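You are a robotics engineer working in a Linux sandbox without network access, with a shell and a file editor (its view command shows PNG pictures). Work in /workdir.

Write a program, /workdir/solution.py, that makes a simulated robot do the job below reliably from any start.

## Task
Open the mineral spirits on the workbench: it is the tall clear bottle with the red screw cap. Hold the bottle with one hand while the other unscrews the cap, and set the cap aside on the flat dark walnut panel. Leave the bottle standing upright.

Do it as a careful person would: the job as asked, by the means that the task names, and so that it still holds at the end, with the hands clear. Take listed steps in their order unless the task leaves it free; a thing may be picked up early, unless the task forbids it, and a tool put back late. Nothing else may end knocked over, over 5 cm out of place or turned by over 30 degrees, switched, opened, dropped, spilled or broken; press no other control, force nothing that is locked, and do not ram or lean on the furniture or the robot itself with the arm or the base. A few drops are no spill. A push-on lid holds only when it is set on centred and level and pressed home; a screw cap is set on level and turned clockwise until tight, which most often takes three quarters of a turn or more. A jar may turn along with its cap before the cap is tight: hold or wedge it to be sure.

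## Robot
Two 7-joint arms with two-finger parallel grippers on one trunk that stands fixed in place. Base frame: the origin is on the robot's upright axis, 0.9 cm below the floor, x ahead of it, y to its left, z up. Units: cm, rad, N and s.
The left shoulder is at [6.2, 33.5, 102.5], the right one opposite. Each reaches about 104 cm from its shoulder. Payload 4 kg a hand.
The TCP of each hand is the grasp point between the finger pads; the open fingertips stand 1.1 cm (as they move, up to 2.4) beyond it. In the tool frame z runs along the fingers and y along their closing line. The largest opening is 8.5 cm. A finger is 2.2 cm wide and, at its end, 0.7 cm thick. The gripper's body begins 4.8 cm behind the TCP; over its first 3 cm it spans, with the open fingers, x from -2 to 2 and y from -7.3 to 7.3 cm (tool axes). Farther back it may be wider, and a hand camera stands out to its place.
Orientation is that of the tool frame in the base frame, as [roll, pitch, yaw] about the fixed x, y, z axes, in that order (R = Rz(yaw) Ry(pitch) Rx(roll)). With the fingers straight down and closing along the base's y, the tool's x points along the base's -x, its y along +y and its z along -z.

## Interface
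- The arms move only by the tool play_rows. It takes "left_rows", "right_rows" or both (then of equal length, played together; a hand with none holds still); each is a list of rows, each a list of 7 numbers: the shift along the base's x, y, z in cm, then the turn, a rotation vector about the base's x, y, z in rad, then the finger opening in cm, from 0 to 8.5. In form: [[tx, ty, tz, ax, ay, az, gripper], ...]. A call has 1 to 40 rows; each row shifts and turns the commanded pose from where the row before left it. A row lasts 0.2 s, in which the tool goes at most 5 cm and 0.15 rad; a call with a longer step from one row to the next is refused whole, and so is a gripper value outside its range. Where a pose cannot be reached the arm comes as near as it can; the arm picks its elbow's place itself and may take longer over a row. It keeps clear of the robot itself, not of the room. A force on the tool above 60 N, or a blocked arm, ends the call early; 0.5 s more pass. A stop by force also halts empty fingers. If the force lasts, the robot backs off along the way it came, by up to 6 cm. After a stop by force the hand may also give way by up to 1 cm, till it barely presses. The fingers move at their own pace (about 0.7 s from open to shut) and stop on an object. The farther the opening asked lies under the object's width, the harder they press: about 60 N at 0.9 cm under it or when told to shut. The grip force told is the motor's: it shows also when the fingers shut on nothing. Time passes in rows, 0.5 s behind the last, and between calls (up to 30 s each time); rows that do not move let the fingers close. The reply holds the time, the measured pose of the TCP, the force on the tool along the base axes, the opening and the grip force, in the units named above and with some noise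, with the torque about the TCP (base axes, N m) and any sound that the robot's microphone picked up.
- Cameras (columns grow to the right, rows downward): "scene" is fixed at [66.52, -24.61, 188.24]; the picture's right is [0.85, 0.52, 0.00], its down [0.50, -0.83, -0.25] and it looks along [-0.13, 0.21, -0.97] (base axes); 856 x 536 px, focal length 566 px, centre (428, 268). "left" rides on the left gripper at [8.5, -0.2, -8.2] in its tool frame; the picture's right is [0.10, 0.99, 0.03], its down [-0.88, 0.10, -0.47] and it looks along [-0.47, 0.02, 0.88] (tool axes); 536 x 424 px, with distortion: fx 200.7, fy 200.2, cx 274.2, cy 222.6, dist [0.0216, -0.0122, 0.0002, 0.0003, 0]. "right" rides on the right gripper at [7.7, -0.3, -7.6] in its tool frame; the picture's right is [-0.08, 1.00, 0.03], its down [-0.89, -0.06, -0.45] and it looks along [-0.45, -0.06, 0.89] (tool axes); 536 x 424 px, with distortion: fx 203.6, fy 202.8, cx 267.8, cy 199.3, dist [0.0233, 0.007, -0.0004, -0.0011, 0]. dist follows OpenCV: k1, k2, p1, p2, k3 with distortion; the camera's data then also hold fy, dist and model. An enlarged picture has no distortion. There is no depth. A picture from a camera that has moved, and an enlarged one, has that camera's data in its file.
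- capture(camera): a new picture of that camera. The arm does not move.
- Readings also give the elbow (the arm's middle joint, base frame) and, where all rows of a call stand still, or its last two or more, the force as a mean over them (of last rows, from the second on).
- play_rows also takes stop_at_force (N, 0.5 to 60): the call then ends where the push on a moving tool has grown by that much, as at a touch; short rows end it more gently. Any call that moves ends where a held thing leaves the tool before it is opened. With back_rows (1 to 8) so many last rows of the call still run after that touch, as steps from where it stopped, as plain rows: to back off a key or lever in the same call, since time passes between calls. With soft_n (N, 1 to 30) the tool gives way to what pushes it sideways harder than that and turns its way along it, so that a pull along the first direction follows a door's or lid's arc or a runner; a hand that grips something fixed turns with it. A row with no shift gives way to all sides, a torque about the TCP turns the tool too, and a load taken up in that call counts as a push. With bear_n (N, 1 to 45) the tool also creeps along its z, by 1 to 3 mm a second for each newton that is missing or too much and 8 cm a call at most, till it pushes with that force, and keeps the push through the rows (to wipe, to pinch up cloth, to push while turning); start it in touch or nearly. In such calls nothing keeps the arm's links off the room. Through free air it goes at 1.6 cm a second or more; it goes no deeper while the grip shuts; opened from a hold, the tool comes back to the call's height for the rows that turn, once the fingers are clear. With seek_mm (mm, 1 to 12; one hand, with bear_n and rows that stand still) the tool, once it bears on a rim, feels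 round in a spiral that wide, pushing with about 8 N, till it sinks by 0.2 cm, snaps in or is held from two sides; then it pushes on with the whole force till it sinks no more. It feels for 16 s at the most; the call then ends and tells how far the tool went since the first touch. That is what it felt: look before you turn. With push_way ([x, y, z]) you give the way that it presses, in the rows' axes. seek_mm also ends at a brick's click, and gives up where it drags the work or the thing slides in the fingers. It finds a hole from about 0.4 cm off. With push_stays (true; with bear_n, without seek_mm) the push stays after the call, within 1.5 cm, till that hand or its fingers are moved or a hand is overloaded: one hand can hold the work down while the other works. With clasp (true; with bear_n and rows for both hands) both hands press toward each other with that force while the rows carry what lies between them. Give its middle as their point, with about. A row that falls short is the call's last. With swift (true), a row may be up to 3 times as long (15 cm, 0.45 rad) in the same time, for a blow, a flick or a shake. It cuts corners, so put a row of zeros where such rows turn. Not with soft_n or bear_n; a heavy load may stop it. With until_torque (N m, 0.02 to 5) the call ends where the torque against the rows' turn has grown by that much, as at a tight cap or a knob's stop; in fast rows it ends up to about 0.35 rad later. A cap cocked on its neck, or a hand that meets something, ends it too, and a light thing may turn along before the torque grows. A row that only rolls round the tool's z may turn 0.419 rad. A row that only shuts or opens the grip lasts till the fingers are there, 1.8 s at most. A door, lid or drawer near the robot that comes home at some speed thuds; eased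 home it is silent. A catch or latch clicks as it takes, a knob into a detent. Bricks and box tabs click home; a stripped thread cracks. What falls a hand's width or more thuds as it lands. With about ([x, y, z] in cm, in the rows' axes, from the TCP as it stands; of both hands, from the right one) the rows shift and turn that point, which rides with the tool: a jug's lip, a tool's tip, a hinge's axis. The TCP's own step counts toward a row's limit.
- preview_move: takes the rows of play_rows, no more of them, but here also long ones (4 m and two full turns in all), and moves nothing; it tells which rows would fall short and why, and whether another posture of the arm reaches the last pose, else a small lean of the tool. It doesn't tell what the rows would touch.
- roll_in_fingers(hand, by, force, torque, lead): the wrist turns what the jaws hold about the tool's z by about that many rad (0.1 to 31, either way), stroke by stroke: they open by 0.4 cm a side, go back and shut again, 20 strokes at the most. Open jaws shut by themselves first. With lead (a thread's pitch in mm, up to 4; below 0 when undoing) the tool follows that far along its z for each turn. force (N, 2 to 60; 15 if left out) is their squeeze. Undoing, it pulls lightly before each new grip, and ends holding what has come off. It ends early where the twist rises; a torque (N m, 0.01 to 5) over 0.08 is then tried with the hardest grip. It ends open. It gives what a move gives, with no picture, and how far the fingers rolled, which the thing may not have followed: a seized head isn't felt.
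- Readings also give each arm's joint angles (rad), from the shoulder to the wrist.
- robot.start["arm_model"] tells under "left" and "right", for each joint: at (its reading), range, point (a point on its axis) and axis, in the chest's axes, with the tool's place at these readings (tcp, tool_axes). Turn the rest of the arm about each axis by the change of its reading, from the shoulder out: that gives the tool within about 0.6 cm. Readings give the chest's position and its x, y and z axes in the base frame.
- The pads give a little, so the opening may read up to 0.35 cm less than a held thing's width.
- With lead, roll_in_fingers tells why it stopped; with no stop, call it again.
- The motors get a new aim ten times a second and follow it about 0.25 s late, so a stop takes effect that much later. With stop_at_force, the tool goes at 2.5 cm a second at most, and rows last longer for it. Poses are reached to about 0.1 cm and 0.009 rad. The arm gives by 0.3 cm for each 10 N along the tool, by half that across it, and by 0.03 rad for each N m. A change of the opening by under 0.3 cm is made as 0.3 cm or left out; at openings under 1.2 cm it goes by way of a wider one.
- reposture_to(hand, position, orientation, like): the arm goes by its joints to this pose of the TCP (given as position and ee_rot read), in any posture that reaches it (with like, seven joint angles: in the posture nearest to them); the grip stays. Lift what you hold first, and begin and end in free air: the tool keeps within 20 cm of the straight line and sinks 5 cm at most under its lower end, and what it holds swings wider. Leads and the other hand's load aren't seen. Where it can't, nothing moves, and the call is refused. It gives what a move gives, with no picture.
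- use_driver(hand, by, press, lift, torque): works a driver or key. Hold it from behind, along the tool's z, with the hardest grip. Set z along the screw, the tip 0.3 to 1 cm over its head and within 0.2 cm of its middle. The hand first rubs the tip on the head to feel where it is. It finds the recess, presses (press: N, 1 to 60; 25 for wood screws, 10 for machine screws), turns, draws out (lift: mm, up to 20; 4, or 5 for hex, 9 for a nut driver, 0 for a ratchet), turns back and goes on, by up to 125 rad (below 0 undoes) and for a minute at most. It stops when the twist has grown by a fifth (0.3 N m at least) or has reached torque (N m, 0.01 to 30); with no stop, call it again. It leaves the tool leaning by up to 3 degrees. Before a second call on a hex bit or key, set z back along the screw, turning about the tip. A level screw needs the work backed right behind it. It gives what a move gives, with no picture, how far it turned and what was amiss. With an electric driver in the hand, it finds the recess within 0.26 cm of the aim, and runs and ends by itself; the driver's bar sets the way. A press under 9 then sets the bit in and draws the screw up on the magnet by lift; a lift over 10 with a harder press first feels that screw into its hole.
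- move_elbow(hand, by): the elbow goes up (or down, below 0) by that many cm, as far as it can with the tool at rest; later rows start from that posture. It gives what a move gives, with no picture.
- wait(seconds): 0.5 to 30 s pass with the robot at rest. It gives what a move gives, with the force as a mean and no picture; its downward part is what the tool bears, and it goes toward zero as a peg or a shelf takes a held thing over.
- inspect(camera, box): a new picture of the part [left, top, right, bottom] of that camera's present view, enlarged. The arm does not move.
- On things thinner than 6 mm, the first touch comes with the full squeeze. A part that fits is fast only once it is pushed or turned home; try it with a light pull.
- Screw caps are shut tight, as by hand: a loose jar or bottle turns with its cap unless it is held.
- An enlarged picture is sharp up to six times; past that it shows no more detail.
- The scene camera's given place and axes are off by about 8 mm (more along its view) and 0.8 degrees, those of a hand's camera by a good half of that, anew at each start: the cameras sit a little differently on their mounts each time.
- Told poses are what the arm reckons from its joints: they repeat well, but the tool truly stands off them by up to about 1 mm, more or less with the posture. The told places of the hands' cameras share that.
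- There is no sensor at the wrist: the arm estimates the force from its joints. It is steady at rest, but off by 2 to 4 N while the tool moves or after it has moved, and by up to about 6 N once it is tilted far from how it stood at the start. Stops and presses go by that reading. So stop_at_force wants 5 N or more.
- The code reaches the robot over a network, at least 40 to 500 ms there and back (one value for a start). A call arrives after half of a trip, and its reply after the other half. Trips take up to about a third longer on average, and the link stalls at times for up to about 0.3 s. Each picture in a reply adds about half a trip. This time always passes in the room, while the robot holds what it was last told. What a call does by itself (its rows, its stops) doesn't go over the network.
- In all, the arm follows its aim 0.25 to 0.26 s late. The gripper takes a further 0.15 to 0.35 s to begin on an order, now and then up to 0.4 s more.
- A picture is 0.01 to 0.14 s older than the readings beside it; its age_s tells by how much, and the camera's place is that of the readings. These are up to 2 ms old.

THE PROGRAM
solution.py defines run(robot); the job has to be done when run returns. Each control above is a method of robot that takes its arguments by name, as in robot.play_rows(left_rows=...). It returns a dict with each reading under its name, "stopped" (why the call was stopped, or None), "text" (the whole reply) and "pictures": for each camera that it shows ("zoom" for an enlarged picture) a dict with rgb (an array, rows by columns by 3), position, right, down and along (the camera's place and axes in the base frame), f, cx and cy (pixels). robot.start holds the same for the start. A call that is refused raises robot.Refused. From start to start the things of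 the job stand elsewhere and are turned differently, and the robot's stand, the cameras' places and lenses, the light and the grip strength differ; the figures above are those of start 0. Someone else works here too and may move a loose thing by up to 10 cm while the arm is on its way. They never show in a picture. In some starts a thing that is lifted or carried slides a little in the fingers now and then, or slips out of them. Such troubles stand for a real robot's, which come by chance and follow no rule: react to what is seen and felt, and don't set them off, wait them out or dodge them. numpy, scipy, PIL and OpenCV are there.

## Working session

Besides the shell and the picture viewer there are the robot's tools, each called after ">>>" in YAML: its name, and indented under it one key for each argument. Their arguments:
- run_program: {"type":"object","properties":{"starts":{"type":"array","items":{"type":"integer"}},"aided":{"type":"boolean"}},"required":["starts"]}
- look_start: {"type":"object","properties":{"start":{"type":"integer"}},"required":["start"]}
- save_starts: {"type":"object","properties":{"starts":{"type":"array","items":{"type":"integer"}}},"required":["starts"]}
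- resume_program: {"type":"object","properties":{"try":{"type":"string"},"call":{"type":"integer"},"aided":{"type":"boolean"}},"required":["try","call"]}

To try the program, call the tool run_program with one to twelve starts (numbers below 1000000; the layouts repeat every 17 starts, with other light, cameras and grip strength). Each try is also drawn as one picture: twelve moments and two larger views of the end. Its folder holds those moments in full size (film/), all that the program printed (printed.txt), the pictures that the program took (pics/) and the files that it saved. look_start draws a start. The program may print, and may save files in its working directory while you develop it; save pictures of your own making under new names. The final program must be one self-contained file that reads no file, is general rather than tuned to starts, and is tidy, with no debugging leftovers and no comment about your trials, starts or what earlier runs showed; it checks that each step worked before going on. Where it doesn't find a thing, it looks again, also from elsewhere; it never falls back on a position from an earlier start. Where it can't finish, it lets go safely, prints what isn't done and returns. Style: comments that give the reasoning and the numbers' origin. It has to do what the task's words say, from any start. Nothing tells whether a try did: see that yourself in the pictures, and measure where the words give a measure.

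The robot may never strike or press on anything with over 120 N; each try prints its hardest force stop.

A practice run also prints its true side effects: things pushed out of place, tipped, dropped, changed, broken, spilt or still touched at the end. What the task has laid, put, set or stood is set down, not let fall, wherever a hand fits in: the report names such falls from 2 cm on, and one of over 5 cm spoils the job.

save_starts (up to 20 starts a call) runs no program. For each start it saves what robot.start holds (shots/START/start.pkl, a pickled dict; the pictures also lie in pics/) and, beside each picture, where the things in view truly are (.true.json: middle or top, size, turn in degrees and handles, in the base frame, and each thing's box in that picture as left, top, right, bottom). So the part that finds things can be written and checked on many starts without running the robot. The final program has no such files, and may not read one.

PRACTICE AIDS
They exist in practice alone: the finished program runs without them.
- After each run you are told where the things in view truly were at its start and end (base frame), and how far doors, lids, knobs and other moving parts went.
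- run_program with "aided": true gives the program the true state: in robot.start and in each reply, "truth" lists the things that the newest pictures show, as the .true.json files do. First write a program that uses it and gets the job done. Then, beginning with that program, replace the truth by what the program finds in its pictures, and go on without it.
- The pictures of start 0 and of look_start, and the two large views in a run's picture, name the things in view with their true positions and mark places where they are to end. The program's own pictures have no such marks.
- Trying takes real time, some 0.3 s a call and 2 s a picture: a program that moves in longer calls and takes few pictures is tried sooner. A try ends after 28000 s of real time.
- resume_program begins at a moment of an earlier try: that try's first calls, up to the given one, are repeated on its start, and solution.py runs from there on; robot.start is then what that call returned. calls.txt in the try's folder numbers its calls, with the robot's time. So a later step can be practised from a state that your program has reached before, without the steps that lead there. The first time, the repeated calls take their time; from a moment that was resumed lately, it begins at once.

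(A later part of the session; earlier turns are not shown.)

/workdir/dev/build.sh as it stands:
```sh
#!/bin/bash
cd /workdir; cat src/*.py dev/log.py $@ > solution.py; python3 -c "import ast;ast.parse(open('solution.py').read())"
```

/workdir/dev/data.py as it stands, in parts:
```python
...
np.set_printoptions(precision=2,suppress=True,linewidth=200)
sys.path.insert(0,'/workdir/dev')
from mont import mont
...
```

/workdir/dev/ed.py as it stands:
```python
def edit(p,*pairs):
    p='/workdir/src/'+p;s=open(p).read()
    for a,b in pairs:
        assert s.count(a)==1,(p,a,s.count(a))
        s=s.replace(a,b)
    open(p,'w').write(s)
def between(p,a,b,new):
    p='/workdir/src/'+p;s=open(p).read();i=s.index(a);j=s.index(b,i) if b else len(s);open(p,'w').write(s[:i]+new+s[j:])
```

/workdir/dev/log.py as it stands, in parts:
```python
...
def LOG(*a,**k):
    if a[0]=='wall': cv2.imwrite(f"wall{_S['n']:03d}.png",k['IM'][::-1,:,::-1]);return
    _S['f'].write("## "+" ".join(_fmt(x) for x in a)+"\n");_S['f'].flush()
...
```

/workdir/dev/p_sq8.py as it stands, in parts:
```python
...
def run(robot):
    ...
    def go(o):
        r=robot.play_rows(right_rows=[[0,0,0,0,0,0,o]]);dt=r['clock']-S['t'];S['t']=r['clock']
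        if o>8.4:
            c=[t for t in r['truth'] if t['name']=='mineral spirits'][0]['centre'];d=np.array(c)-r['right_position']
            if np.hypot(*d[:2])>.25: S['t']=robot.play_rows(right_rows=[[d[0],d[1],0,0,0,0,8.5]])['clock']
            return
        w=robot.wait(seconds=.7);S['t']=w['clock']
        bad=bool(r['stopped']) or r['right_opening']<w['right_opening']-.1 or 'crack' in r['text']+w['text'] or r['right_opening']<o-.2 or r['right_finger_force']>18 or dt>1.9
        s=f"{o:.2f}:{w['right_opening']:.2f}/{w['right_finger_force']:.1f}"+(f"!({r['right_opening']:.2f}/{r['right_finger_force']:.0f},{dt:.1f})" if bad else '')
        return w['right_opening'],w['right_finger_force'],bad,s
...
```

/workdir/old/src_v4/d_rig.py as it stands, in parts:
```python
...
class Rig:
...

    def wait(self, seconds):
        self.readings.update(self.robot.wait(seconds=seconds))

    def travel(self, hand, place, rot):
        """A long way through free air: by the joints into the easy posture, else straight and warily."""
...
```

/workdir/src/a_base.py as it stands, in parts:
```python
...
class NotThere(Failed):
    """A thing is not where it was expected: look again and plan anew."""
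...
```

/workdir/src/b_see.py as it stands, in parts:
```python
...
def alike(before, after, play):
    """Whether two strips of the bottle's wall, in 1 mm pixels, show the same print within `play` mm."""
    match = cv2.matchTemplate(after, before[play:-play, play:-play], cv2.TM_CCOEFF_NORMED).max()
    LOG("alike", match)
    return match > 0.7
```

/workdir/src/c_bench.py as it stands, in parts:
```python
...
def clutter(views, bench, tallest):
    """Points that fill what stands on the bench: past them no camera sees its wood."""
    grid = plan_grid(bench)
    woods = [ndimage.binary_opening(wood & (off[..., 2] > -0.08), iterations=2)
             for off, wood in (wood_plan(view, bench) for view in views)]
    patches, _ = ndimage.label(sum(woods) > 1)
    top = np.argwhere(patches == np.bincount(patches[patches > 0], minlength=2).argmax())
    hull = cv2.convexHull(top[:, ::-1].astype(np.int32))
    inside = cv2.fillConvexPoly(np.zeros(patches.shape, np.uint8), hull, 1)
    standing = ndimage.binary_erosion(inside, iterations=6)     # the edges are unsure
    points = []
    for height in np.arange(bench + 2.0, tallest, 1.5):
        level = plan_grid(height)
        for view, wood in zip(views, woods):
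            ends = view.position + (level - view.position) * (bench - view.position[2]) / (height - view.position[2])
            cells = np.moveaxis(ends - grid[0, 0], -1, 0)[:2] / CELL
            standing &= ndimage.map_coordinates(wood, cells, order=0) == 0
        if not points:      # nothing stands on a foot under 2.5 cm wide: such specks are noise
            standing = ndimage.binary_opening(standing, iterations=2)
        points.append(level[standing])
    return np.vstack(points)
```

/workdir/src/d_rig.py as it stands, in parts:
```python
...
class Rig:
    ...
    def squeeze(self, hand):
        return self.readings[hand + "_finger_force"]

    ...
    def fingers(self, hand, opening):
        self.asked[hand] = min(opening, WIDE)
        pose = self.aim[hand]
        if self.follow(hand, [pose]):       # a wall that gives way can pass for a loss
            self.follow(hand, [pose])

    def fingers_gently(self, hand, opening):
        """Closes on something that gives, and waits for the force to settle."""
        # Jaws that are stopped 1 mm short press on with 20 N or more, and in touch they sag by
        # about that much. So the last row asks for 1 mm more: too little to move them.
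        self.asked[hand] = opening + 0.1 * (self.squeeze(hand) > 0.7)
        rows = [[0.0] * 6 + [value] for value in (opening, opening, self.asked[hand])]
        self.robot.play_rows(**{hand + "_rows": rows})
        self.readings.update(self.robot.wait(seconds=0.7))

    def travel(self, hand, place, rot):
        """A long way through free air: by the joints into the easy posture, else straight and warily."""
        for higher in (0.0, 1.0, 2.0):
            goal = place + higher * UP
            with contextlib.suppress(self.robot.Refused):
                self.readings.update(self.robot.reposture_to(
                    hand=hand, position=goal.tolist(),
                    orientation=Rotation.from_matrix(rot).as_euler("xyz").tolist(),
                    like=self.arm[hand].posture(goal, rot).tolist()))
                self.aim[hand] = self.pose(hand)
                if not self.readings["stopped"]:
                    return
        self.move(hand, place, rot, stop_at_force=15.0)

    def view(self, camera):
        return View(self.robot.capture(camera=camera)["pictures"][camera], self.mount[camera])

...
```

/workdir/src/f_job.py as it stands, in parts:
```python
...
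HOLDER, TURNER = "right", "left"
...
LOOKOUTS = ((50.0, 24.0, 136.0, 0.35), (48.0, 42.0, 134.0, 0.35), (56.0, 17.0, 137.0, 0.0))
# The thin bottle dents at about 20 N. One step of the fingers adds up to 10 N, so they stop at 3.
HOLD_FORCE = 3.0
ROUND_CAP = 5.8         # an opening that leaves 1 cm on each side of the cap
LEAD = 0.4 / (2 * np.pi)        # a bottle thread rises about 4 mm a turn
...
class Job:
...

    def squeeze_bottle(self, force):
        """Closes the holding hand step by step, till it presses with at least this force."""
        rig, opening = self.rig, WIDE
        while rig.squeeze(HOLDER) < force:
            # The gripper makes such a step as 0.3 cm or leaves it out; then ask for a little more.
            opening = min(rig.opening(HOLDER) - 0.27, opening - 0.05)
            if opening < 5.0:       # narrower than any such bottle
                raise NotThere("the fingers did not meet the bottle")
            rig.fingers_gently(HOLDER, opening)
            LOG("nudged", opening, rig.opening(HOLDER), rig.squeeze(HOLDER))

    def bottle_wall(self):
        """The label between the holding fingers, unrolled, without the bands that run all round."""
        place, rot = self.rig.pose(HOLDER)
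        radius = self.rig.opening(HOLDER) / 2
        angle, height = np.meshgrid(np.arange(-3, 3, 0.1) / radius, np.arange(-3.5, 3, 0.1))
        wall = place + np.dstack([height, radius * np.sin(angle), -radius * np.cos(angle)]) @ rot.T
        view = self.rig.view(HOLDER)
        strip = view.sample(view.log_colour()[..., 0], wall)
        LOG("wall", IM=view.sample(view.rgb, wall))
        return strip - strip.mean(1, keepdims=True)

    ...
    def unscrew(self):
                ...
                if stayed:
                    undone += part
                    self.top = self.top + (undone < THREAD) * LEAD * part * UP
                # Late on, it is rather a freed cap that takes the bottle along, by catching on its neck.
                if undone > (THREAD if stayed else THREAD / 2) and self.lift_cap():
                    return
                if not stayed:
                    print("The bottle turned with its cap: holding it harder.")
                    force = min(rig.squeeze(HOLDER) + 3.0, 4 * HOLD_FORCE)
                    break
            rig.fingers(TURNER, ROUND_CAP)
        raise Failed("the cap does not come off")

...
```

```bash
cd /workdir; cat > /tmp/an.py <<'EOF'
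import re,glob,numpy as np,collections
for f in sorted(glob.glob('/workdir/runs/06[5-8]_*/sq.txt')):
    R=[]
    for l in open(f):
        st=[(float(a),float(o),float(F),b=='!') for a,o,F,b in re.findall(r'([\d.]+):([\d.]+)/([\d.]+)(!?)',l)]
        sent=st[0][0]
        for p,c in zip(st,st[1:]):
            if p[3] or c[3]: break
            made=c[1]<p[1]-.06
            R.append((sent-c[0],p[1]-c[0],made,p[2],c[2],c[1]-(sent-max(.3,sent-c[0])),c[1]-(p[1]-.3),c[1]-c[0]))
            if made: sent-=max(.3,sent-c[0])
    R=np.array(R);m=R[:,2]>0
    print(f[-18:],len(R),'left',(~m).sum())
    print('  vs sent: made',np.round(np.percentile(R[m,0],[0,10,50,100]),2),'left',np.round(np.percentile(R[~m,0],[0,50,100]),2) if (~m).any() else '')
    print('  vs read: made',np.round(np.percentile(R[m,1],[0,10,50,100]),2),'left',np.round(np.percentile(R[~m,1],[0,50,100]),2) if (~m).any() else '', 'F at left',np.round(np.percentile(R[~m,3],[0,50,100]),1) if (~m).any() else '')
    for k,n in((5,'sent-.3'),(6,'read-.3')):
        p=np.polyfit(R[m,4],R[m,k],1);print('  land',n,np.round(p,3),'sd',np.round(np.std(R[m,k]-np.polyval(p,R[m,4])),3))
EOF
python3 /tmp/an.py; head -12 runs/068_start5/sq.txt | cut -c1-170
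```

```text
/065_start7/sq.txt 125 left 0
  vs sent: made [0.01 0.11 0.19 0.28] left 
  vs read: made [0.23 0.24 0.24 0.24] left  F at left 
  land sent-.3 [0.033 0.003] sd 0.04
  land read-.3 [ 0.021 -0.003] sd 0.018
/066_start9/sq.txt 140 left 0
  vs sent: made [0.04 0.13 0.19 0.28] left 
  vs read: made [0.23 0.24 0.24 0.24] left  F at left 
  land sent-.3 [0.021 0.026] sd 0.04
  land read-.3 [0.014 0.005] sd 0.017
/067_start9/sq.txt 184 left 29
  vs sent: made [0.06 0.12 0.17 0.27] left [0.12 0.16 0.23]
  vs read: made [0.21 0.21 0.21 0.3 ] left [0.21 0.21 0.26] F at left [0.  0.1 0.3]
  land sent-.3 [0.019 0.029] sd 0.034
  land read-.3 [0.014 0.004] sd 0.018
/068_start5/sq.txt 174 left 21
  vs sent: made [0.04 0.12 0.18 0.28] left [0.13 0.15 0.23]
  vs read: made [0.21 0.21 0.22 0.26] left [0.21 0.22 0.26] F at left [0.  0.  0.2]
  land sent-.3 [0.014 0.034] sd 0.051
  land read-.3 [0.009 0.006] sd 0.037
7.73:7.71/0.1 7.50:7.45/1.6 7.24:7.20/4.9
7.77:7.81/0.1 7.59:7.81/0.0 7.55:7.52/1.0 7.30:7.35/3.1!(7.68/0,1.1) 7.13:6.99/9.6
8.05:8.04/0.0 7.82:8.04/0.0 7.78:7.71/0.0 7.50:7.45/1.7 7.24:7.20/4.9
7.88:7.88/0.2 7.67:7.60/0.0 7.38:7.60/0.2 7.34:7.32/3.2 7.11:7.09/6.4
7.63:7.68/0.1 7.46:7.39/1.5 7.17:7.16/5.2
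7.73:7.71/0.1 7.50:7.45/1.6 7.24:7.20/4.1
7.74:7.81/0.0 7.59:7.81/0.1 7.55:7.52/0.6 7.30:7.32/0.0!(6.73/36,1.2) 7.11:7.09/3.4 6.88:6.95/3.6!(6.95/5,1.6)
7.37:7.45/0.0 7.24:7.45/0.0 7.20:7.16/1.3 6.95:6.92/4.5
7.67:7.68/0.1 7.46:7.39/0.1 7.17:7.12/1.4 6.91:6.88/4.4
7.42:7.45/0.0 7.24:7.45/0.1 7.20:7.16/0.8 6.95:6.95/2.9 6.74:6.76/6.8
7.57:7.64/0.0 7.42:7.64/0.1 7.38:7.32/0.1 7.11:7.05/2.5 6.83:6.80/5.5
7.48:7.52/0.0 7.30:7.24/0.4 7.03:7.05/2.3!(7.05/2,1.3) 6.83:6.80/5.4
```

```bash
cd /workdir; cat > /tmp/al.py <<'EOF'
import re,glob,numpy as np
S=[];Lf=[]
for d in sorted(glob.glob('/workdir/runs/0[3-6]*/log.txt')):
    if int(d.split('/')[-2][:3])<38: continue
    L=open(d).read().split('\n');y0=None;y=None
    for i,l in enumerate(L):
        m=re.search(r'min\[.*?\] y(-?\d+)',l)
        if m: y=int(m[1])
        if ' left n1 ' in l: y0=y
        if l.startswith('## alike'):
            n=re.search(r' left n(\d+) ',L[i-2]);lift=n and int(n[1])>12
            (Lf if lift else S).append((float(l.split()[2]),None if y is None or y0 is None else y-y0,d.split('/')[-2]))
for n,A in(('stroke',S),('lift',Lf)):
    print(n,len(A),np.percentile([a[0] for a in A],[5,25,50]));print('  ',[a for a in sorted(A,key=lambda a:a[0]) if a[0]<.9][:30])
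print([a for a in S if a[1] and abs(a[1])>7])
EOF
python3 /tmp/al.py | sed 's/start//g' | cut -c1-1200
```

```text
stroke 815 [0.94 0.97 0.99]
   [(0.45, 10, '038_113'), (0.6, -10, '038_111'), (0.64, 15, '038_2'), (0.68, 0, '046_14'), (0.68, 50, '060_14'), (0.69, 26, '038_112'), (0.71, 12, '038_2'), (0.75, 15, '060_14'), (0.75, 33, '060_14'), (0.82, 0, '038_111'), (0.82, 0, '046_14'), (0.84, 0, '046_14'), (0.84, 0, '046_14'), (0.85, 9, '038_112'), (0.85, 12, '038_112'), (0.87, 0, '040_2'), (0.89, 0, '038_113'), (0.89, 0, '040_2')]
lift 44 [0.9615 0.98   0.99  ]
   [(0.84, -10, '038_111')]
[(0.6, -10, '038_111'), (0.85, 9, '038_112'), (0.85, 12, '038_112'), (0.69, 26, '038_112'), (0.45, 10, '038_113'), (0.71, 12, '038_2'), (0.64, 15, '038_2'), (0.75, 15, '060_14'), (0.75, 33, '060_14'), (0.68, 50, '060_14')]
```

```bash
cd /workdir/dev; cat > /tmp/e.py <<'EOF'
import sys; sys.path.insert(0,'/workdir/dev')
from ed import *
between('d_rig.py','    def fingers_gently(','    def travel(','''    def wait(self, seconds):
        self.readings.update(self.robot.wait(seconds=seconds))

''')
between('f_job.py','    def squeeze_bottle(','    def bottle_wall(','''    def squeeze_bottle(self, force):
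        """Closes the holding hand step by step, till it presses with at least this force.

        Jaws that stop 1 mm short of the opening asked press on with 20 N or more. So each step
        asks for 0.24 cm, which the gripper makes as 0.3: the rest makes up for the pads' give.
        """
        rig = self.rig
        while rig.squeeze(HOLDER) < force:
            # Where a step was left out, the next one asks for a little more.
            opening = min(rig.opening(HOLDER) - 0.24, rig.asked[HOLDER] - 0.05)
            if opening < 5.0:       # narrower than any such bottle
                raise NotThere("the fingers did not meet the bottle")
            rig.fingers(HOLDER, opening)
            rig.wait(0.7)       # the force takes a moment to settle
            LOG("nudged", opening, rig.opening(HOLDER), rig.squeeze(HOLDER))

''')
edit('f_job.py',('''# The thin bottle dents at about 20 N. One step of the fingers adds up to 10 N, so they stop at 3.
HOLD_FORCE = 3.0
''','''# The thin bottle dents at about 20 N, and one step of the fingers adds up to 7 N.
HOLD_FORCE, HARDEST_HOLD = 5.0, 12.0
'''),('4 * HOLD_FORCE)','HARDEST_HOLD)'))
edit('b_see.py',('match > 0.7','match > 0.8'))
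EOF
python3 /tmp/e.py; ./build.sh
```

```text
(no output)
```

>>> run_program:
  starts: [7,14,5,4,6]

```text
start 7: the program ran to its end; ended at 181 s after 126 calls; force stops 0; side effects: none; picture: runs/069_start7/film.png
truly, at the start (base frame, cm): mineral spirits middle [88.6, 0.0, 97.4], turned -5.0 degrees; walnut back panel middle [77.2, -30.5, 86.6], turned 34.0 degrees; vice screw bar middle [57.0, 23.7, 90.1], turned to -0.0 degrees (shut 0.0, open 200.0); vice jaw middle [64.3, 23.5, 92.4], slid to -0.0 (shut 0.0, open 7.7)
truly, at the end (base frame, cm): mineral spirits middle [88.7, -0.1, 97.4], turned -2.0 degrees; walnut back panel middle [77.2, -30.5, 86.6], turned 34.0 degrees
truly, parts that move: vice screw bar turns from 0 (shut) to 200 (open) degrees: -0 at the start, -0 to -0 on the way, -0 at the end; vice jaw slides from 0 (shut) to 77 (open) mm: -0 at the start, -0 to -0 on the way, -0 at the end; water spray bottle trigger turns from 0 (shut) to 20 (open) degrees: -0 at the start, -0 to -0 on the way, -0 at the end; left workbench drawer slides from 0 (shut) to 371 (open) mm: 0 at the start, 0 to 0 on the way, 0 at the end; right workbench drawer slides from 0 (shut) to 371 (open) mm: 0 at the start, 0 to 0 on the way, 0 at the end
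Done: the bottle is open and its cap lies on the walnut panel.

start 14: the program ran to its end; ended at 229 s after 139 calls; force stops 0; side effects: none; picture: runs/069_start14/film.png
truly, at the start (base frame, cm): mineral spirits middle [71.7, 5.0, 92.7], turned -101.0 degrees; walnut back panel middle [76.9, -16.8, 82.3], turned 89.0 degrees; vice screw bar middle [50.9, 28.7, 85.7], turned to 0.0 degrees (shut 0.0, open 200.0); vice jaw middle [57.8, 29.5, 87.9], slid to 0.0 (shut 0.0, open 7.4); lid middle [71.7, 5.0, 103.3], turned -101.0 degrees
truly, at the end (base frame, cm): mineral spirits middle [71.5, 4.7, 92.7], turned -89.0 degrees; walnut back panel middle [76.9, -16.8, 82.3], turned 89.0 degrees
truly, parts that move: vice screw bar turns from 0 (shut) to 200 (open) degrees: 0 at the start, 0 to 0 on the way, 0 at the end; vice jaw slides from 0 (shut) to 74 (open) mm: 0 at the start, 0 to 0 on the way, 0 at the end; water spray bottle trigger turns from 0 (shut) to 20 (open) degrees: -0 at the start, -0 to -0 on the way, -0 at the end; left workbench drawer slides from 0 (shut) to 358 (open) mm: 0 at the start, 0 to 0 on the way, 0 at the end; right workbench drawer slides from 0 (shut) to 358 (open) mm: 0 at the start, 0 to 0 on the way, 0 at the end
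The bottle turned with its cap: holding it harder.
Done: the bottle is open and its cap lies on the walnut panel.

start 5: the program ran to its end; ended at 179 s after 123 calls; force stops 0; side effects: none; picture: runs/069_start5/film.png
truly, at the start (base frame, cm): mineral spirits middle [70.4, 15.5, 103.0], turned 59.0 degrees; walnut back panel middle [83.0, -21.3, 91.5], turned 165.0 degrees; vice screw bar middle [51.1, 28.5, 95.3], turned to -0.0 degrees (shut 0.0, open 200.0); vice jaw middle [58.7, 29.2, 97.7], slid to -0.0 (shut 0.0, open 8.2); lid middle [70.4, 15.5, 114.8], turned 132.0 degrees
truly, at the end (base frame, cm): mineral spirits middle [70.5, 15.7, 103.0], turned 60.0 degrees; walnut back panel middle [83.0, -21.3, 91.5], turned 165.0 degrees; vice jaw middle [58.7, 29.2, 97.7], slid to -0.0 (shut 0.0, open 8.2); vice screw bar middle [51.1, 28.5, 95.3], turned to -0.0 degrees (shut 0.0, open 200.0)
truly, parts that move: vice screw bar turns from 0 (shut) to 200 (open) degrees: -0 at the start, -0 to -0 on the way, -0 at the end; vice jaw slides from 0 (shut) to 82 (open) mm: -0 at the start, -0 to -0 on the way, -0 at the end; water spray bottle trigger turns from 0 (shut) to 20 (open) degrees: -0 at the start, -0 to -0 on the way, -0 at the end; left workbench drawer slides from 0 (shut) to 394 (open) mm: 0 at the start, 0 to 0 on the way, 0 at the end
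Done: the bottle is open and its cap lies on the walnut panel.

start 4: the program ran to its end; ended at 176 s after 127 calls; force stops 0; side effects: none; picture: runs/069_start4/film.png
truly, at the start (base frame, cm): mineral spirits middle [61.8, 3.4, 94.6], turned -100.0 degrees; walnut back panel middle [73.3, -15.0, 84.1], turned -61.0 degrees; lid middle [61.8, 3.4, 105.4], turned -100.0 degrees; vice screw bar middle [49.7, 30.3, 87.6], turned to -0.0 degrees (shut 0.0, open 200.0); vice jaw middle [56.8, 30.7, 89.8], slid to -0.0 (shut 0.0, open 7.5)
truly, at the end (base frame, cm): mineral spirits middle [61.8, 3.5, 94.6], turned -101.0 degrees; walnut back panel middle [73.3, -15.0, 84.1], turned -61.0 degrees
truly, parts that move: vice screw bar turns from 0 (shut) to 200 (open) degrees: -0 at the start, -0 to -0 on the way, -0 at the end; vice jaw slides from 0 (shut) to 75 (open) mm: -0 at the start, -0 to -0 on the way, -0 at the end; water spray bottle trigger turns from 0 (shut) to 20 (open) degrees: -0 at the start, -0 to -0 on the way, -0 at the end
Done: the bottle is open and its cap lies on the walnut panel.

start 6: the program ran to its end; ended at 235 s after 148 calls; force stops 0; side effects: none; picture: runs/069_start6/film.png
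truly, at the start (base frame, cm): mineral spirits middle [65.7, -9.0, 93.6], turned 160.0 degrees; walnut back panel middle [71.1, -30.2, 83.1], turned 126.0 degrees; lid middle [65.7, -9.0, 104.4], turned -152.0 degrees; vice screw bar middle [54.6, 21.6, 86.6], turned to 0.0 degrees (shut 0.0, open 200.0); vice jaw middle [61.5, 20.9, 88.8], slid to 0.0 (shut 0.0, open 7.5)
truly, at the end (base frame, cm): mineral spirits middle [65.6, -8.9, 93.6], turned 161.0 degrees; walnut back panel middle [71.1, -30.2, 83.1], turned 126.0 degrees
truly, parts that move: vice screw bar turns from 0 (shut) to 200 (open) degrees: 0 at the start, 0 to 0 on the way, 0 at the end; vice jaw slides from 0 (shut) to 75 (open) mm: 0 at the start, 0 to 0 on the way, 0 at the end; water spray bottle trigger turns from 0 (shut) to 20 (open) degrees: -0 at the start, -0 to -0 on the way, -0 at the end
The cap is not set down on the panel yet: taking it up again.
Done: the bottle is open and its cap lies on the walnut panel.
```

```bash
cd /workdir; for s in 7 14 5 4 6; do echo "== $s"; grep "nudged\|held\|alike 0.[0-8]\|edge\|pick\|carried\|not off" runs/069_start$s/log.txt | grep -v "nudged.* 0\.[0-3]0$" | cut -c4-90 | tr '\n' ';'; echo; done
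```

```text
== 7
nudged 7.39 7.33 0.80;nudged 7.09 7.07 2.10;nudged 6.83 6.89 5.60;held 0.77;99.7 play left n3 p[88.30 -0.02 109.82] q[0.5 0.8 0.2 0.9 0.1 0.4 -0.3] |l F[1 1 3] Tz-;carried None;edge -7.04;
== 14
nudged 6.74 6.80 4.80;nudged 6.56 6.59 9.30;held 0.81;94.8 play left n3 p[71.12 5.13 104.83] q[-0.2 0.6 -0.7 1.6 0.6 0.1 -0.2] |l F[2 1 -1] T;alike 0.77;nudged 6.31 6.41 10.00;carried None;edge -6.90;
== 5
nudged 7.36 7.35 2.70;nudged 7.11 7.12 6.80;held 1.38;carried None;edge -7.89;
== 4
nudged 7.07 7.04 1.30;nudged 6.80 6.83 3.80;nudged 6.59 6.72 7.40;held 0.96;carried None;edge -5.75;
== 6
nudged 6.84 6.88 3.90;nudged 6.64 6.77 5.20;held 0.78; 173.9 play left n30 p[70.99 -31.15 92.07] q[0.7 1.1 -0.2 0.9 0.7 0.2 -0.5] |l F[1 0 -1;carried stopped in row 29 (left hand): the held thing left the tool; the commanded pose;edge -3.39;pick left -0.64 0.90;carried None;edge -6.87;
```

View /workdir/runs/069_start6/film.png

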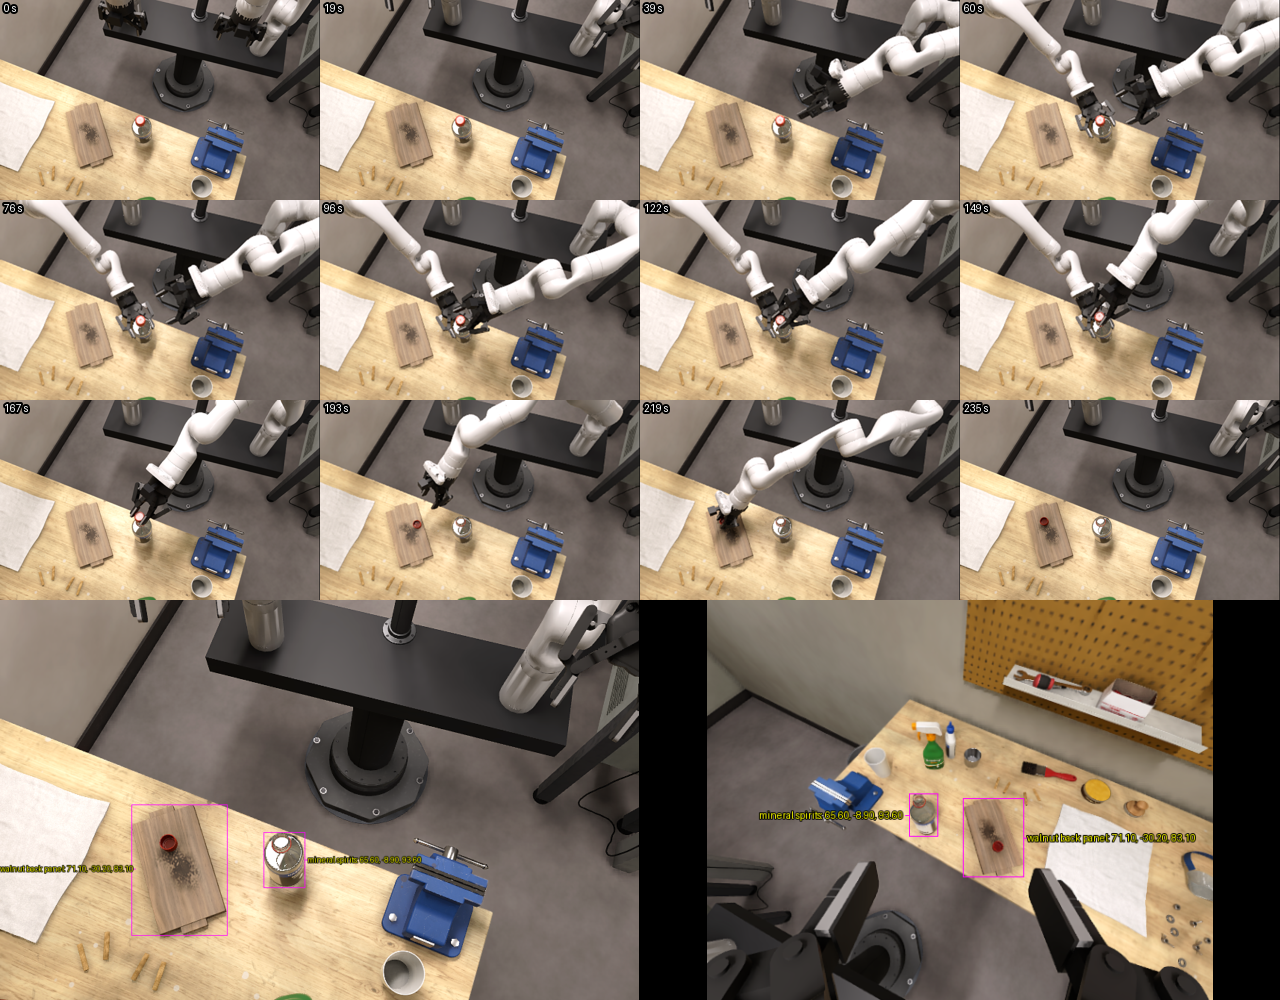

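```bash
cd /workdir; cat > /tmp/e.py <<'EOF'
import sys; sys.path.insert(0,'/workdir/dev')
from ed import *
s=open('/workdir/src/a_base.py').read()
if not s.startswith('"""'):
    open('/workdir/src/a_base.py','w').write('''"""Opens the bottle of mineral spirits and sets its cap on the walnut panel.

1. The three cameras together find the red cap, the bench's level, the panel and the clutter.
   Close-ups by the left hand then give the bottle's axis to about a millimetre.
2. The right hand takes the thin bottle round its middle, level and gently.
3. The left hand swings round the cap in strokes, while the right one's camera watches
   that the label stays put, till the cap lifts off freely.
4. The right hand lets go, and the left one sets the cap down on the panel by touch.
   A last look confirms that; a cap that has slipped is taken up and set down anew.

Lengths are in cm, angles in rad and forces in N, all in the base frame.
"""

'''+s)
edit('c_bench.py',('''            ends = view.position + (level - view.position) * (bench - view.position[2]) / (height - view.position[2])
''','''            eye = view.position
            ends = eye + (level - eye) * (bench - eye[2]) / (height - eye[2])
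'''))
EOF
python3 /tmp/e.py
cat > dev/final.py <<'EOF'
import glob,re,ast
parts=[]
for f in sorted(glob.glob('/workdir/src/*.py')):
    parts.append(''.join(l for l in open(f) if not l.lstrip().startswith('LOG(')).strip('\n'))
s='\n\n\n'.join(parts)+'\n'
assert 'LOG' not in s
ast.parse(s);open('/workdir/solution.py','w').write(s)
print(len(s.split('\n')),'lines; longest',max(map(len,s.split('\n'))))
t=ast.parse(s)
names=[n.name for n in ast.walk(t) if isinstance(n,(ast.FunctionDef,ast.ClassDef))]+[x.id for n in t.body if isinstance(n,ast.Assign) for g in n.targets for x in ast.walk(g) if isinstance(x,ast.Name)]
print('unused:',[n for n in names if len(re.findall(r'\b'+n+r'\b',s))<2])
EOF
python3 dev/final.py; python3 -m pyflakes solution.py 2>&1 | head; awk 'length>104{print FILENAME": "FNR": "length}' solution.py; grep -n -i "start \|trial\|earlier\|run " solution.py | cut -c1-140
```

```text
1011 lines; longest 111
unused: []
python3.13: No module named pyflakes
solution.py: 213: 107
solution.py: 482: 106
solution.py: 500: 105
solution.py: 536: 109
solution.py: 668: 108
solution.py: 852: 105
solution.py: 856: 111
solution.py: 870: 108
solution.py: 894: 105
solution.py: 1002: 105
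447:        return [(start + (place - start) * k / count, turned(turn * k / count) @ start_rot)
645:            way.append((start + (goal - start) * [across, across, down],
810:        """The label between the holding fingers, unrolled, without the bands that run all round."""
```

>>> run_program:
  starts: [1700,1718,1736,1754,1772,1790,1808,1826,1844]

```text
start 1700: the program ran to its end; ended at 448 s after 243 calls; force stops 0; side effects: none; picture: runs/070_start1700/film.png
truly, at the start (base frame, cm): mineral spirits middle [64.7, 6.3, 94.5], turned -117.0 degrees; walnut back panel middle [75.7, -23.6, 84.1], turned -14.0 degrees; lid middle [64.7, 6.3, 105.3], turned -33.0 degrees; vice screw bar middle [50.5, 25.6, 87.5], turned to 0.0 degrees (shut 0.0, open 200.0); vice jaw middle [57.5, 26.2, 89.8], slid to 0.0 (shut 0.0, open 7.5)
truly, at the end (base frame, cm): mineral spirits middle [64.7, 6.3, 94.5], turned -114.0 degrees; walnut back panel middle [75.7, -23.6, 84.1], turned -14.0 degrees
truly, parts that move: vice screw bar turns from 0 (shut) to 200 (open) degrees: 0 at the start, 0 to 0 on the way, 0 at the end; vice jaw slides from 0 (shut) to 75 (open) mm: 0 at the start, 0 to 0 on the way, 0 at the end; water spray bottle trigger turns from 0 (shut) to 20 (open) degrees: -0 at the start, -0 to -0 on the way, -0 at the end; left workbench drawer slides from 0 (shut) to 360 (open) mm: 0 at the start, 0 to 0 on the way, 0 at the end; right workbench drawer slides from 0 (shut) to 360 (open) mm: 0 at the start, 0 to 0 on the way, 0 at the end
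The cap is not set down on the panel yet: taking it up again.
The cap is not set down on the panel yet: taking it up again.
The cap is not set down on the panel yet: taking it up again.
The cap is not set down on the panel yet: taking it up again.
The cap is not set down on the panel yet: taking it up again.
The cap is not set down on the panel yet: taking it up again.
Stopped, as the cap does not stay in the fingers. Not done: set the cap on the panel

start 1718: the program ran to its end; ended at 173 s after 123 calls; force stops 0; side effects: none; picture: runs/070_start1718/film.png
truly, at the start (base frame, cm): mineral spirits middle [67.7, -2.1, 106.6], turned 0.0 degrees; walnut back panel middle [70.0, -31.7, 94.7], turned 56.0 degrees; vice screw bar middle [50.6, 28.5, 98.6], turned to 0.0 degrees (shut 0.0, open 200.0); vice jaw middle [58.5, 28.0, 101.2], slid to 0.0 (shut 0.0, open 8.5); lid middle [67.7, -2.1, 118.8], turned 0.0 degrees
truly, at the end (base frame, cm): mineral spirits middle [67.7, -2.0, 106.6], turned 3.0 degrees; walnut back panel middle [70.0, -31.7, 94.7], turned 56.0 degrees; vice jaw middle [58.5, 28.0, 101.2], slid to 0.0 (shut 0.0, open 8.5); vice screw bar middle [50.6, 28.5, 98.6], turned to 0.0 degrees (shut 0.0, open 200.0); lid middle [69.8, -31.2, 96.9], turned -94.0 degrees; water spray bottle trigger middle [86.7, 13.1, 112.9], turned to -0.0 degrees (shut 0.0, open 20.0)
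truly, parts that move: vice screw bar turns from 0 (shut) to 200 (open) degrees: 0 at the start, 0 to 0 on the way, 0 at the end; vice jaw slides from 0 (shut) to 85 (open) mm: 0 at the start, 0 to 0 on the way, 0 at the end; water spray bottle trigger turns from 0 (shut) to 20 (open) degrees: -0 at the start, -0 to -0 on the way, -0 at the end
Done: the bottle is open and its cap lies on the walnut panel.

start 1736: the program ran to its end; ended at 192 s after 123 calls; force stops 0; side effects: none; picture: runs/070_start1736/film.png
truly, at the start (base frame, cm): mineral spirits middle [95.2, 10.5, 105.3], turned -84.0 degrees; walnut back panel middle [74.8, -17.9, 93.4], turned 10.0 degrees; vice screw bar middle [53.1, 31.9, 97.3], turned to 0.0 degrees (shut 0.0, open 200.0); vice jaw middle [61.0, 32.2, 99.9], slid to 0.0 (shut 0.0, open 8.5)
truly, at the end (base frame, cm): mineral spirits middle [95.1, 10.5, 105.3], turned -85.0 degrees; walnut back panel middle [74.9, -18.0, 93.4], turned 10.0 degrees; vice jaw middle [61.0, 32.2, 99.9], slid to 0.0 (shut 0.0, open 8.5); vice screw bar middle [53.1, 31.9, 97.3], turned to 0.0 degrees (shut 0.0, open 200.0)
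truly, parts that move: vice screw bar turns from 0 (shut) to 200 (open) degrees: 0 at the start, 0 to 0 on the way, 0 at the end; vice jaw slides from 0 (shut) to 85 (open) mm: 0 at the start, 0 to 0 on the way, 0 at the end; water spray bottle trigger turns from 0 (shut) to 20 (open) degrees: -0 at the start, -0 to -0 on the way, -0 at the end; left workbench drawer slides from 0 (shut) to 408 (open) mm: 0 at the start, 0 to 0 on the way, 0 at the end
Done: the bottle is open and its cap lies on the walnut panel.

start 1754: the program ran to its end; ended at 165 s after 127 calls; force stops 0; side effects: none; picture: runs/070_start1754/film.png
truly, at the start (base frame, cm): mineral spirits middle [90.2, 5.6, 103.5], turned -86.0 degrees; walnut back panel middle [76.7, -30.2, 92.0], turned -139.0 degrees; vice screw bar middle [53.6, 26.3, 95.8], turned to -0.0 degrees (shut 0.0, open 200.0); vice jaw middle [61.3, 26.8, 98.3], slid to -0.0 (shut 0.0, open 8.2)
truly, at the end (base frame, cm): mineral spirits middle [90.2, 5.6, 103.5], turned -86.0 degrees; walnut back panel middle [76.7, -30.2, 92.0], turned -139.0 degrees; vice jaw middle [61.3, 26.8, 98.3], slid to -0.0 (shut 0.0, open 8.2); vice screw bar middle [53.6, 26.3, 95.8], turned to -0.0 degrees (shut 0.0, open 200.0)
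truly, parts that move: vice screw bar turns from 0 (shut) to 200 (open) degrees: -0 at the start, -0 to -0 on the way, -0 at the end; vice jaw slides from 0 (shut) to 82 (open) mm: -0 at the start, -0 to -0 on the way, -0 at the end; water spray bottle trigger turns from 0 (shut) to 20 (open) degrees: -0 at the start, -0 to -0 on the way, -0 at the end; left workbench drawer slides from 0 (shut) to 395 (open) mm: 0 at the start, 0 to 0 on the way, 0 at the end; right workbench drawer slides from 0 (shut) to 395 (open) mm: 0 at the start, 0 to 0 on the way, 0 at the end
Done: the bottle is open and its cap lies on the walnut panel.

start 1772: the program ran to its end; ended at 175 s after 127 calls; force stops 0; side effects: none; picture: runs/070_start1772/film.png
truly, at the start (base frame, cm): mineral spirits middle [61.8, 3.4, 94.6], turned -100.0 degrees; walnut back panel middle [73.3, -15.0, 84.1], turned -61.0 degrees; lid middle [61.8, 3.4, 105.4], turned -100.0 degrees; vice screw bar middle [49.7, 30.3, 87.6], turned to -0.0 degrees (shut 0.0, open 200.0); vice jaw middle [56.8, 30.7, 89.8], slid to -0.0 (shut 0.0, open 7.5)
truly, at the end (base frame, cm): mineral spirits middle [61.8, 3.4, 94.6], turned -101.0 degrees; walnut back panel middle [73.3, -15.0, 84.1], turned -61.0 degrees
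truly, parts that move: vice screw bar turns from 0 (shut) to 200 (open) degrees: -0 at the start, -0 to -0 on the way, -0 at the end; vice jaw slides from 0 (shut) to 75 (open) mm: -0 at the start, -0 to -0 on the way, -0 at the end; water spray bottle trigger turns from 0 (shut) to 20 (open) degrees: -0 at the start, -0 to -0 on the way, -0 at the end; left workbench drawer slides from 0 (shut) to 363 (open) mm: 0 at the start, 0 to 0 on the way, 0 at the end
Done: the bottle is open and its cap lies on the walnut panel.

start 1790: the program ran to its end; ended at 190 s after 126 calls; force stops 0; side effects: none; picture: runs/070_start1790/film.png
truly, at the start (base frame, cm): mineral spirits middle [70.4, 15.5, 103.0], turned 59.0 degrees; walnut back panel middle [83.0, -21.3, 91.5], turned 165.0 degrees; vice screw bar middle [51.1, 28.5, 95.3], turned to -0.0 degrees (shut 0.0, open 200.0); vice jaw middle [58.7, 29.2, 97.7], slid to -0.0 (shut 0.0, open 8.2); lid middle [70.4, 15.5, 114.8], turned 132.0 degrees
truly, at the end (base frame, cm): mineral spirits middle [70.5, 15.6, 103.0], turned 60.0 degrees; walnut back panel middle [83.0, -21.3, 91.5], turned 165.0 degrees; vice jaw middle [58.7, 29.2, 97.7], slid to -0.0 (shut 0.0, open 8.2); vice screw bar middle [51.1, 28.5, 95.3], turned to -0.0 degrees (shut 0.0, open 200.0)
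truly, parts that move: vice screw bar turns from 0 (shut) to 200 (open) degrees: -0 at the start, -0 to -0 on the way, -0 at the end; vice jaw slides from 0 (shut) to 82 (open) mm: -0 at the start, -0 to -0 on the way, -0 at the end; left workbench drawer slides from 0 (shut) to 394 (open) mm: 0 at the start, 0 to 0 on the way, 0 at the end
Done: the bottle is open and its cap lies on the walnut panel.

start 1808: the program ran to its end; ended at 221 s after 129 calls; force stops 0; side effects: none; picture: runs/070_start1808/film.png
truly, at the start (base frame, cm): mineral spirits middle [65.7, -9.0, 93.6], turned 160.0 degrees; walnut back panel middle [71.1, -30.2, 83.1], turned 126.0 degrees; lid middle [65.7, -9.0, 104.4], turned -152.0 degrees; vice screw bar middle [54.6, 21.6, 86.6], turned to 0.0 degrees (shut 0.0, open 200.0); vice jaw middle [61.5, 20.9, 88.8], slid to 0.0 (shut 0.0, open 7.5)
truly, at the end (base frame, cm): mineral spirits middle [65.7, -8.9, 93.6], turned 161.0 degrees; walnut back panel middle [71.1, -30.2, 83.1], turned 126.0 degrees
truly, parts that move: vice screw bar turns from 0 (shut) to 200 (open) degrees: 0 at the start, 0 to 0 on the way, 0 at the end; vice jaw slides from 0 (shut) to 75 (open) mm: 0 at the start, 0 to 0 on the way, 0 at the end; water spray bottle trigger turns from 0 (shut) to 20 (open) degrees: -0 at the start, -0 to -0 on the way, -0 at the end
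Done: the bottle is open and its cap lies on the walnut panel.

start 1826: the program ran to its end; ended at 188 s after 127 calls; force stops 0; side effects: none; picture: runs/070_start1826/film.png
truly, at the start (base frame, cm): mineral spirits middle [88.6, 0.0, 97.4], turned -5.0 degrees; walnut back panel middle [77.2, -30.5, 86.6], turned 34.0 degrees; vice screw bar middle [57.0, 23.7, 90.1], turned to -0.0 degrees (shut 0.0, open 200.0); vice jaw middle [64.3, 23.5, 92.4], slid to -0.0 (shut 0.0, open 7.7)
truly, at the end (base frame, cm): mineral spirits middle [88.6, 0.0, 97.4], turned -4.0 degrees; walnut back panel middle [77.2, -30.5, 86.6], turned 34.0 degrees
truly, parts that move: vice screw bar turns from 0 (shut) to 200 (open) degrees: -0 at the start, -0 to -0 on the way, -0 at the end; vice jaw slides from 0 (shut) to 77 (open) mm: -0 at the start, -0 to -0 on the way, -0 at the end; water spray bottle trigger turns from 0 (shut) to 20 (open) degrees: -0 at the start, -0 to -0 on the way, -0 at the end
Done: the bottle is open and its cap lies on the walnut panel.

start 1844: the program ran to its end; ended at 176 s after 129 calls; force stops 0; side effects: none; picture: runs/070_start1844/film.png
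truly, at the start (base frame, cm): mineral spirits middle [76.0, 7.2, 95.3], turned -170.0 degrees; walnut back panel middle [76.6, -11.9, 84.7], turned 69.0 degrees; vice screw bar middle [55.6, 26.6, 88.2], turned to -0.0 degrees (shut 0.0, open 200.0); vice jaw middle [62.7, 26.8, 90.4], slid to -0.0 (shut 0.0, open 7.6); lid middle [76.0, 7.2, 106.2], turned -102.0 degrees
truly, at the end (base frame, cm): mineral spirits middle [76.0, 7.1, 95.3], turned -173.0 degrees; walnut back panel middle [76.6, -11.9, 84.7], turned 69.0 degrees
truly, parts that move: vice screw bar turns from 0 (shut) to 200 (open) degrees: -0 at the start, -0 to -0 on the way, -0 at the end; vice jaw slides from 0 (shut) to 76 (open) mm: -0 at the start, -0 to -0 on the way, -0 at the end; water spray bottle trigger turns from 0 (shut) to 20 (open) degrees: -0 at the start, -0 to -0 on the way, -0 at the end; left workbench drawer slides from 0 (shut) to 365 (open) mm: 0 at the start, 0 to 0 on the way, 0 at the end
Done: the bottle is open and its cap lies on the walnut panel.
```

View /workdir/runs/070_start1700/film.png

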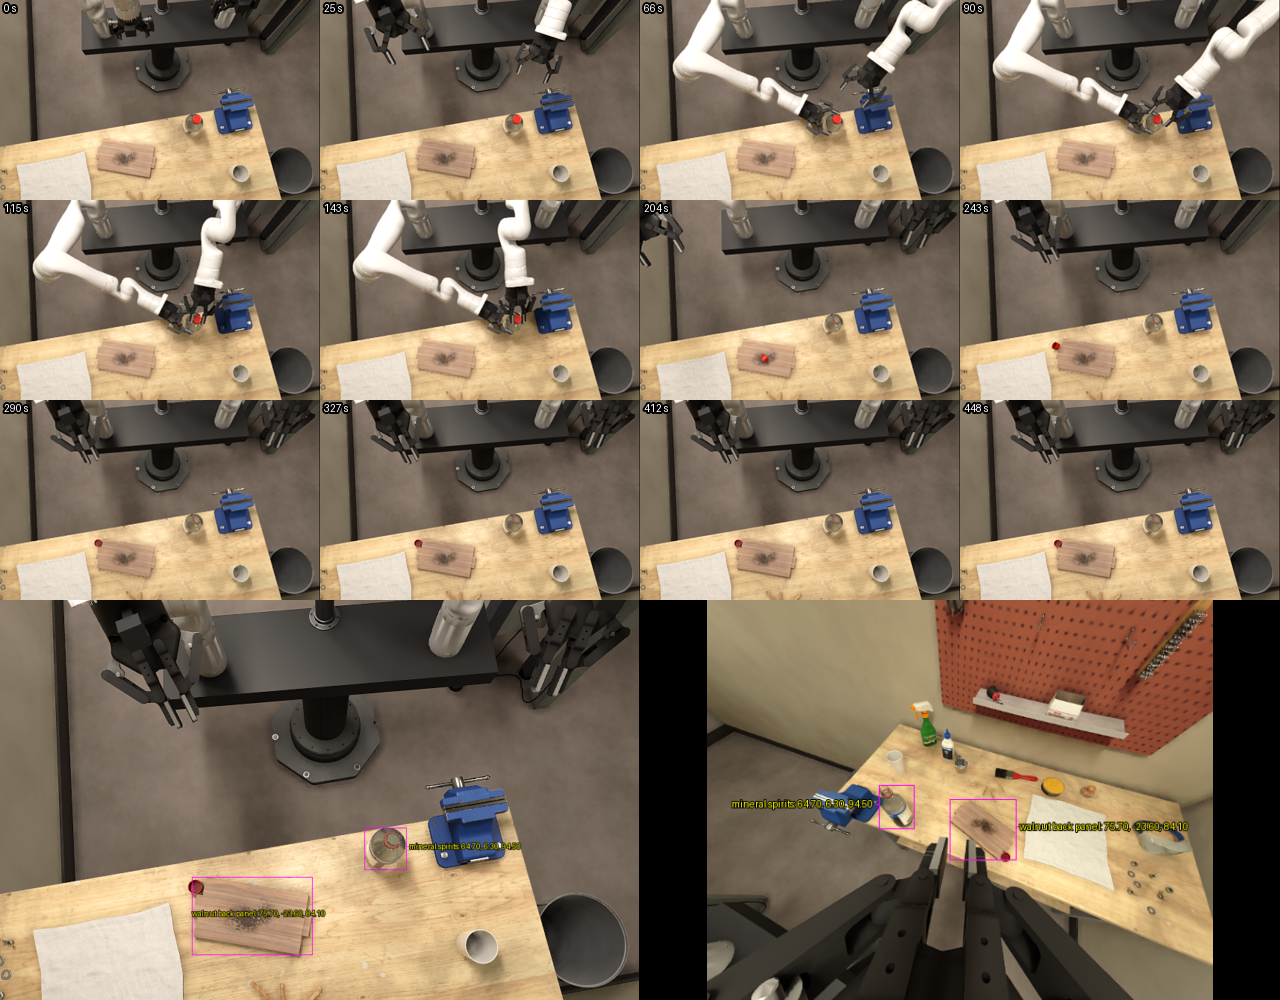

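```bash
cd /workdir; sed -n 108,150p runs/070_start1700/calls.txt | tr '\n' ';' | sed 's/ s / /g; s/play_rows/p/g; s/capture/c/g'; echo; ls runs/070_start1700/pics | grep png | tr '\n' ' '; dev/build.sh
```

```text
108 168.2 p;109 168.5 c;110 169.0 c;111 173.4 p;112 173.7 c;113 175.3 p;114 179.5 p;115 183.0 p;116 191.8 reposture_to;117 192.1 c;118 192.7 c;119 193.1 c;120 197.6 p;121 200.2 p;122 203.8 reposture_to;123 206.8 reposture_to;124 207.2 c;125 207.7 c;126 208.2 c;127 211.6 reposture_to;128 214.2 p;129 216.9 p;130 217.3 c;131 217.8 c;132 218.3 c;133 220.2 p;134 226.6 p;135 228.3 p;136 229.4 p;137 231.0 p;138 232.5 p;139 233.9 p;140 236.5 p;141 239.7 p;142 243.3 reposture_to;143 246.3 reposture_to;144 246.7 c;145 247.2 c;146 247.6 c;147 251.1 reposture_to;148 255.9 p;149 259.7 p;150 260.0 c;
000_left.png 000_right.png 000_scene.png 007_left.png 008_right.png 009_scene.png 011_left.png 012_right.png 013_scene.png 015_zoom.png 018_zoom.png 020_zoom.png 023_zoom.png 025_zoom.png 028_zoom.png 030_zoom.png 033_zoom.png 035_zoom.png 038_zoom.png 061_zoom.png 066_right.png 070_right.png 072_right.png 075_right.png 080_right.png 082_right.png 085_right.png 087_right.png 092_right.png 094_right.png 096_right.png 099_right.png 104_right.png 106_right.png 108_right.png 111_right.png 115_right.png 118_right.png 120_right.png 122_right.png 127_right.png 129_right.png 131_right.png 132_right.png 135_right.png 141_left.png 142_right.png 143_scene.png 149_left.png 150_right.png 151_scene.png 155_left.png 156_right.png 157_scene.png 171_left.png 172_right.png 173_scene.png 177_left.png 178_right.png 179_scene.png 192_left.png 193_right.png 195_scene.png 199_left.png 200_right.png 201_scene.png 214_left.png 215_right.png 216_scene.png 220_left.png 221_right.png 222_scene.png 235_left.png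 236_right.png 237_scene.png 241_left.png 242_right.png 243_scene.png 256_left.png 257_right.png 258_scene.png 262_left.png 263_right.png 264_scene.png 
```

>>> run_program:
  starts: [1700]
  aided: true

```text
start 1700: the program ran to its end; ended at 227 s after 130 calls; force stops 0; side effects: none; picture: runs/071_start1700/film.png
truly, at the start (base frame, cm): mineral spirits middle [64.7, 6.3, 94.5], turned -117.0 degrees; walnut back panel middle [75.7, -23.6, 84.1], turned -14.0 degrees; lid middle [64.7, 6.3, 105.3], turned -33.0 degrees; vice screw bar middle [50.5, 25.6, 87.5], turned to 0.0 degrees (shut 0.0, open 200.0); vice jaw middle [57.5, 26.2, 89.8], slid to 0.0 (shut 0.0, open 7.5)
truly, at the end (base frame, cm): mineral spirits middle [64.7, 6.2, 94.5], turned -114.0 degrees; walnut back panel middle [75.7, -23.6, 84.1], turned -14.0 degrees
truly, parts that move: vice screw bar turns from 0 (shut) to 200 (open) degrees: 0 at the start, 0 to 0 on the way, 0 at the end; vice jaw slides from 0 (shut) to 75 (open) mm: 0 at the start, 0 to 0 on the way, 0 at the end; water spray bottle trigger turns from 0 (shut) to 20 (open) degrees: -0 at the start, -0 to -0 on the way, -0 at the end; left workbench drawer slides from 0 (shut) to 360 (open) mm: 0 at the start, 0 to 0 on the way, 0 at the end
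Done: the bottle is open and its cap lies on the walnut panel.
```

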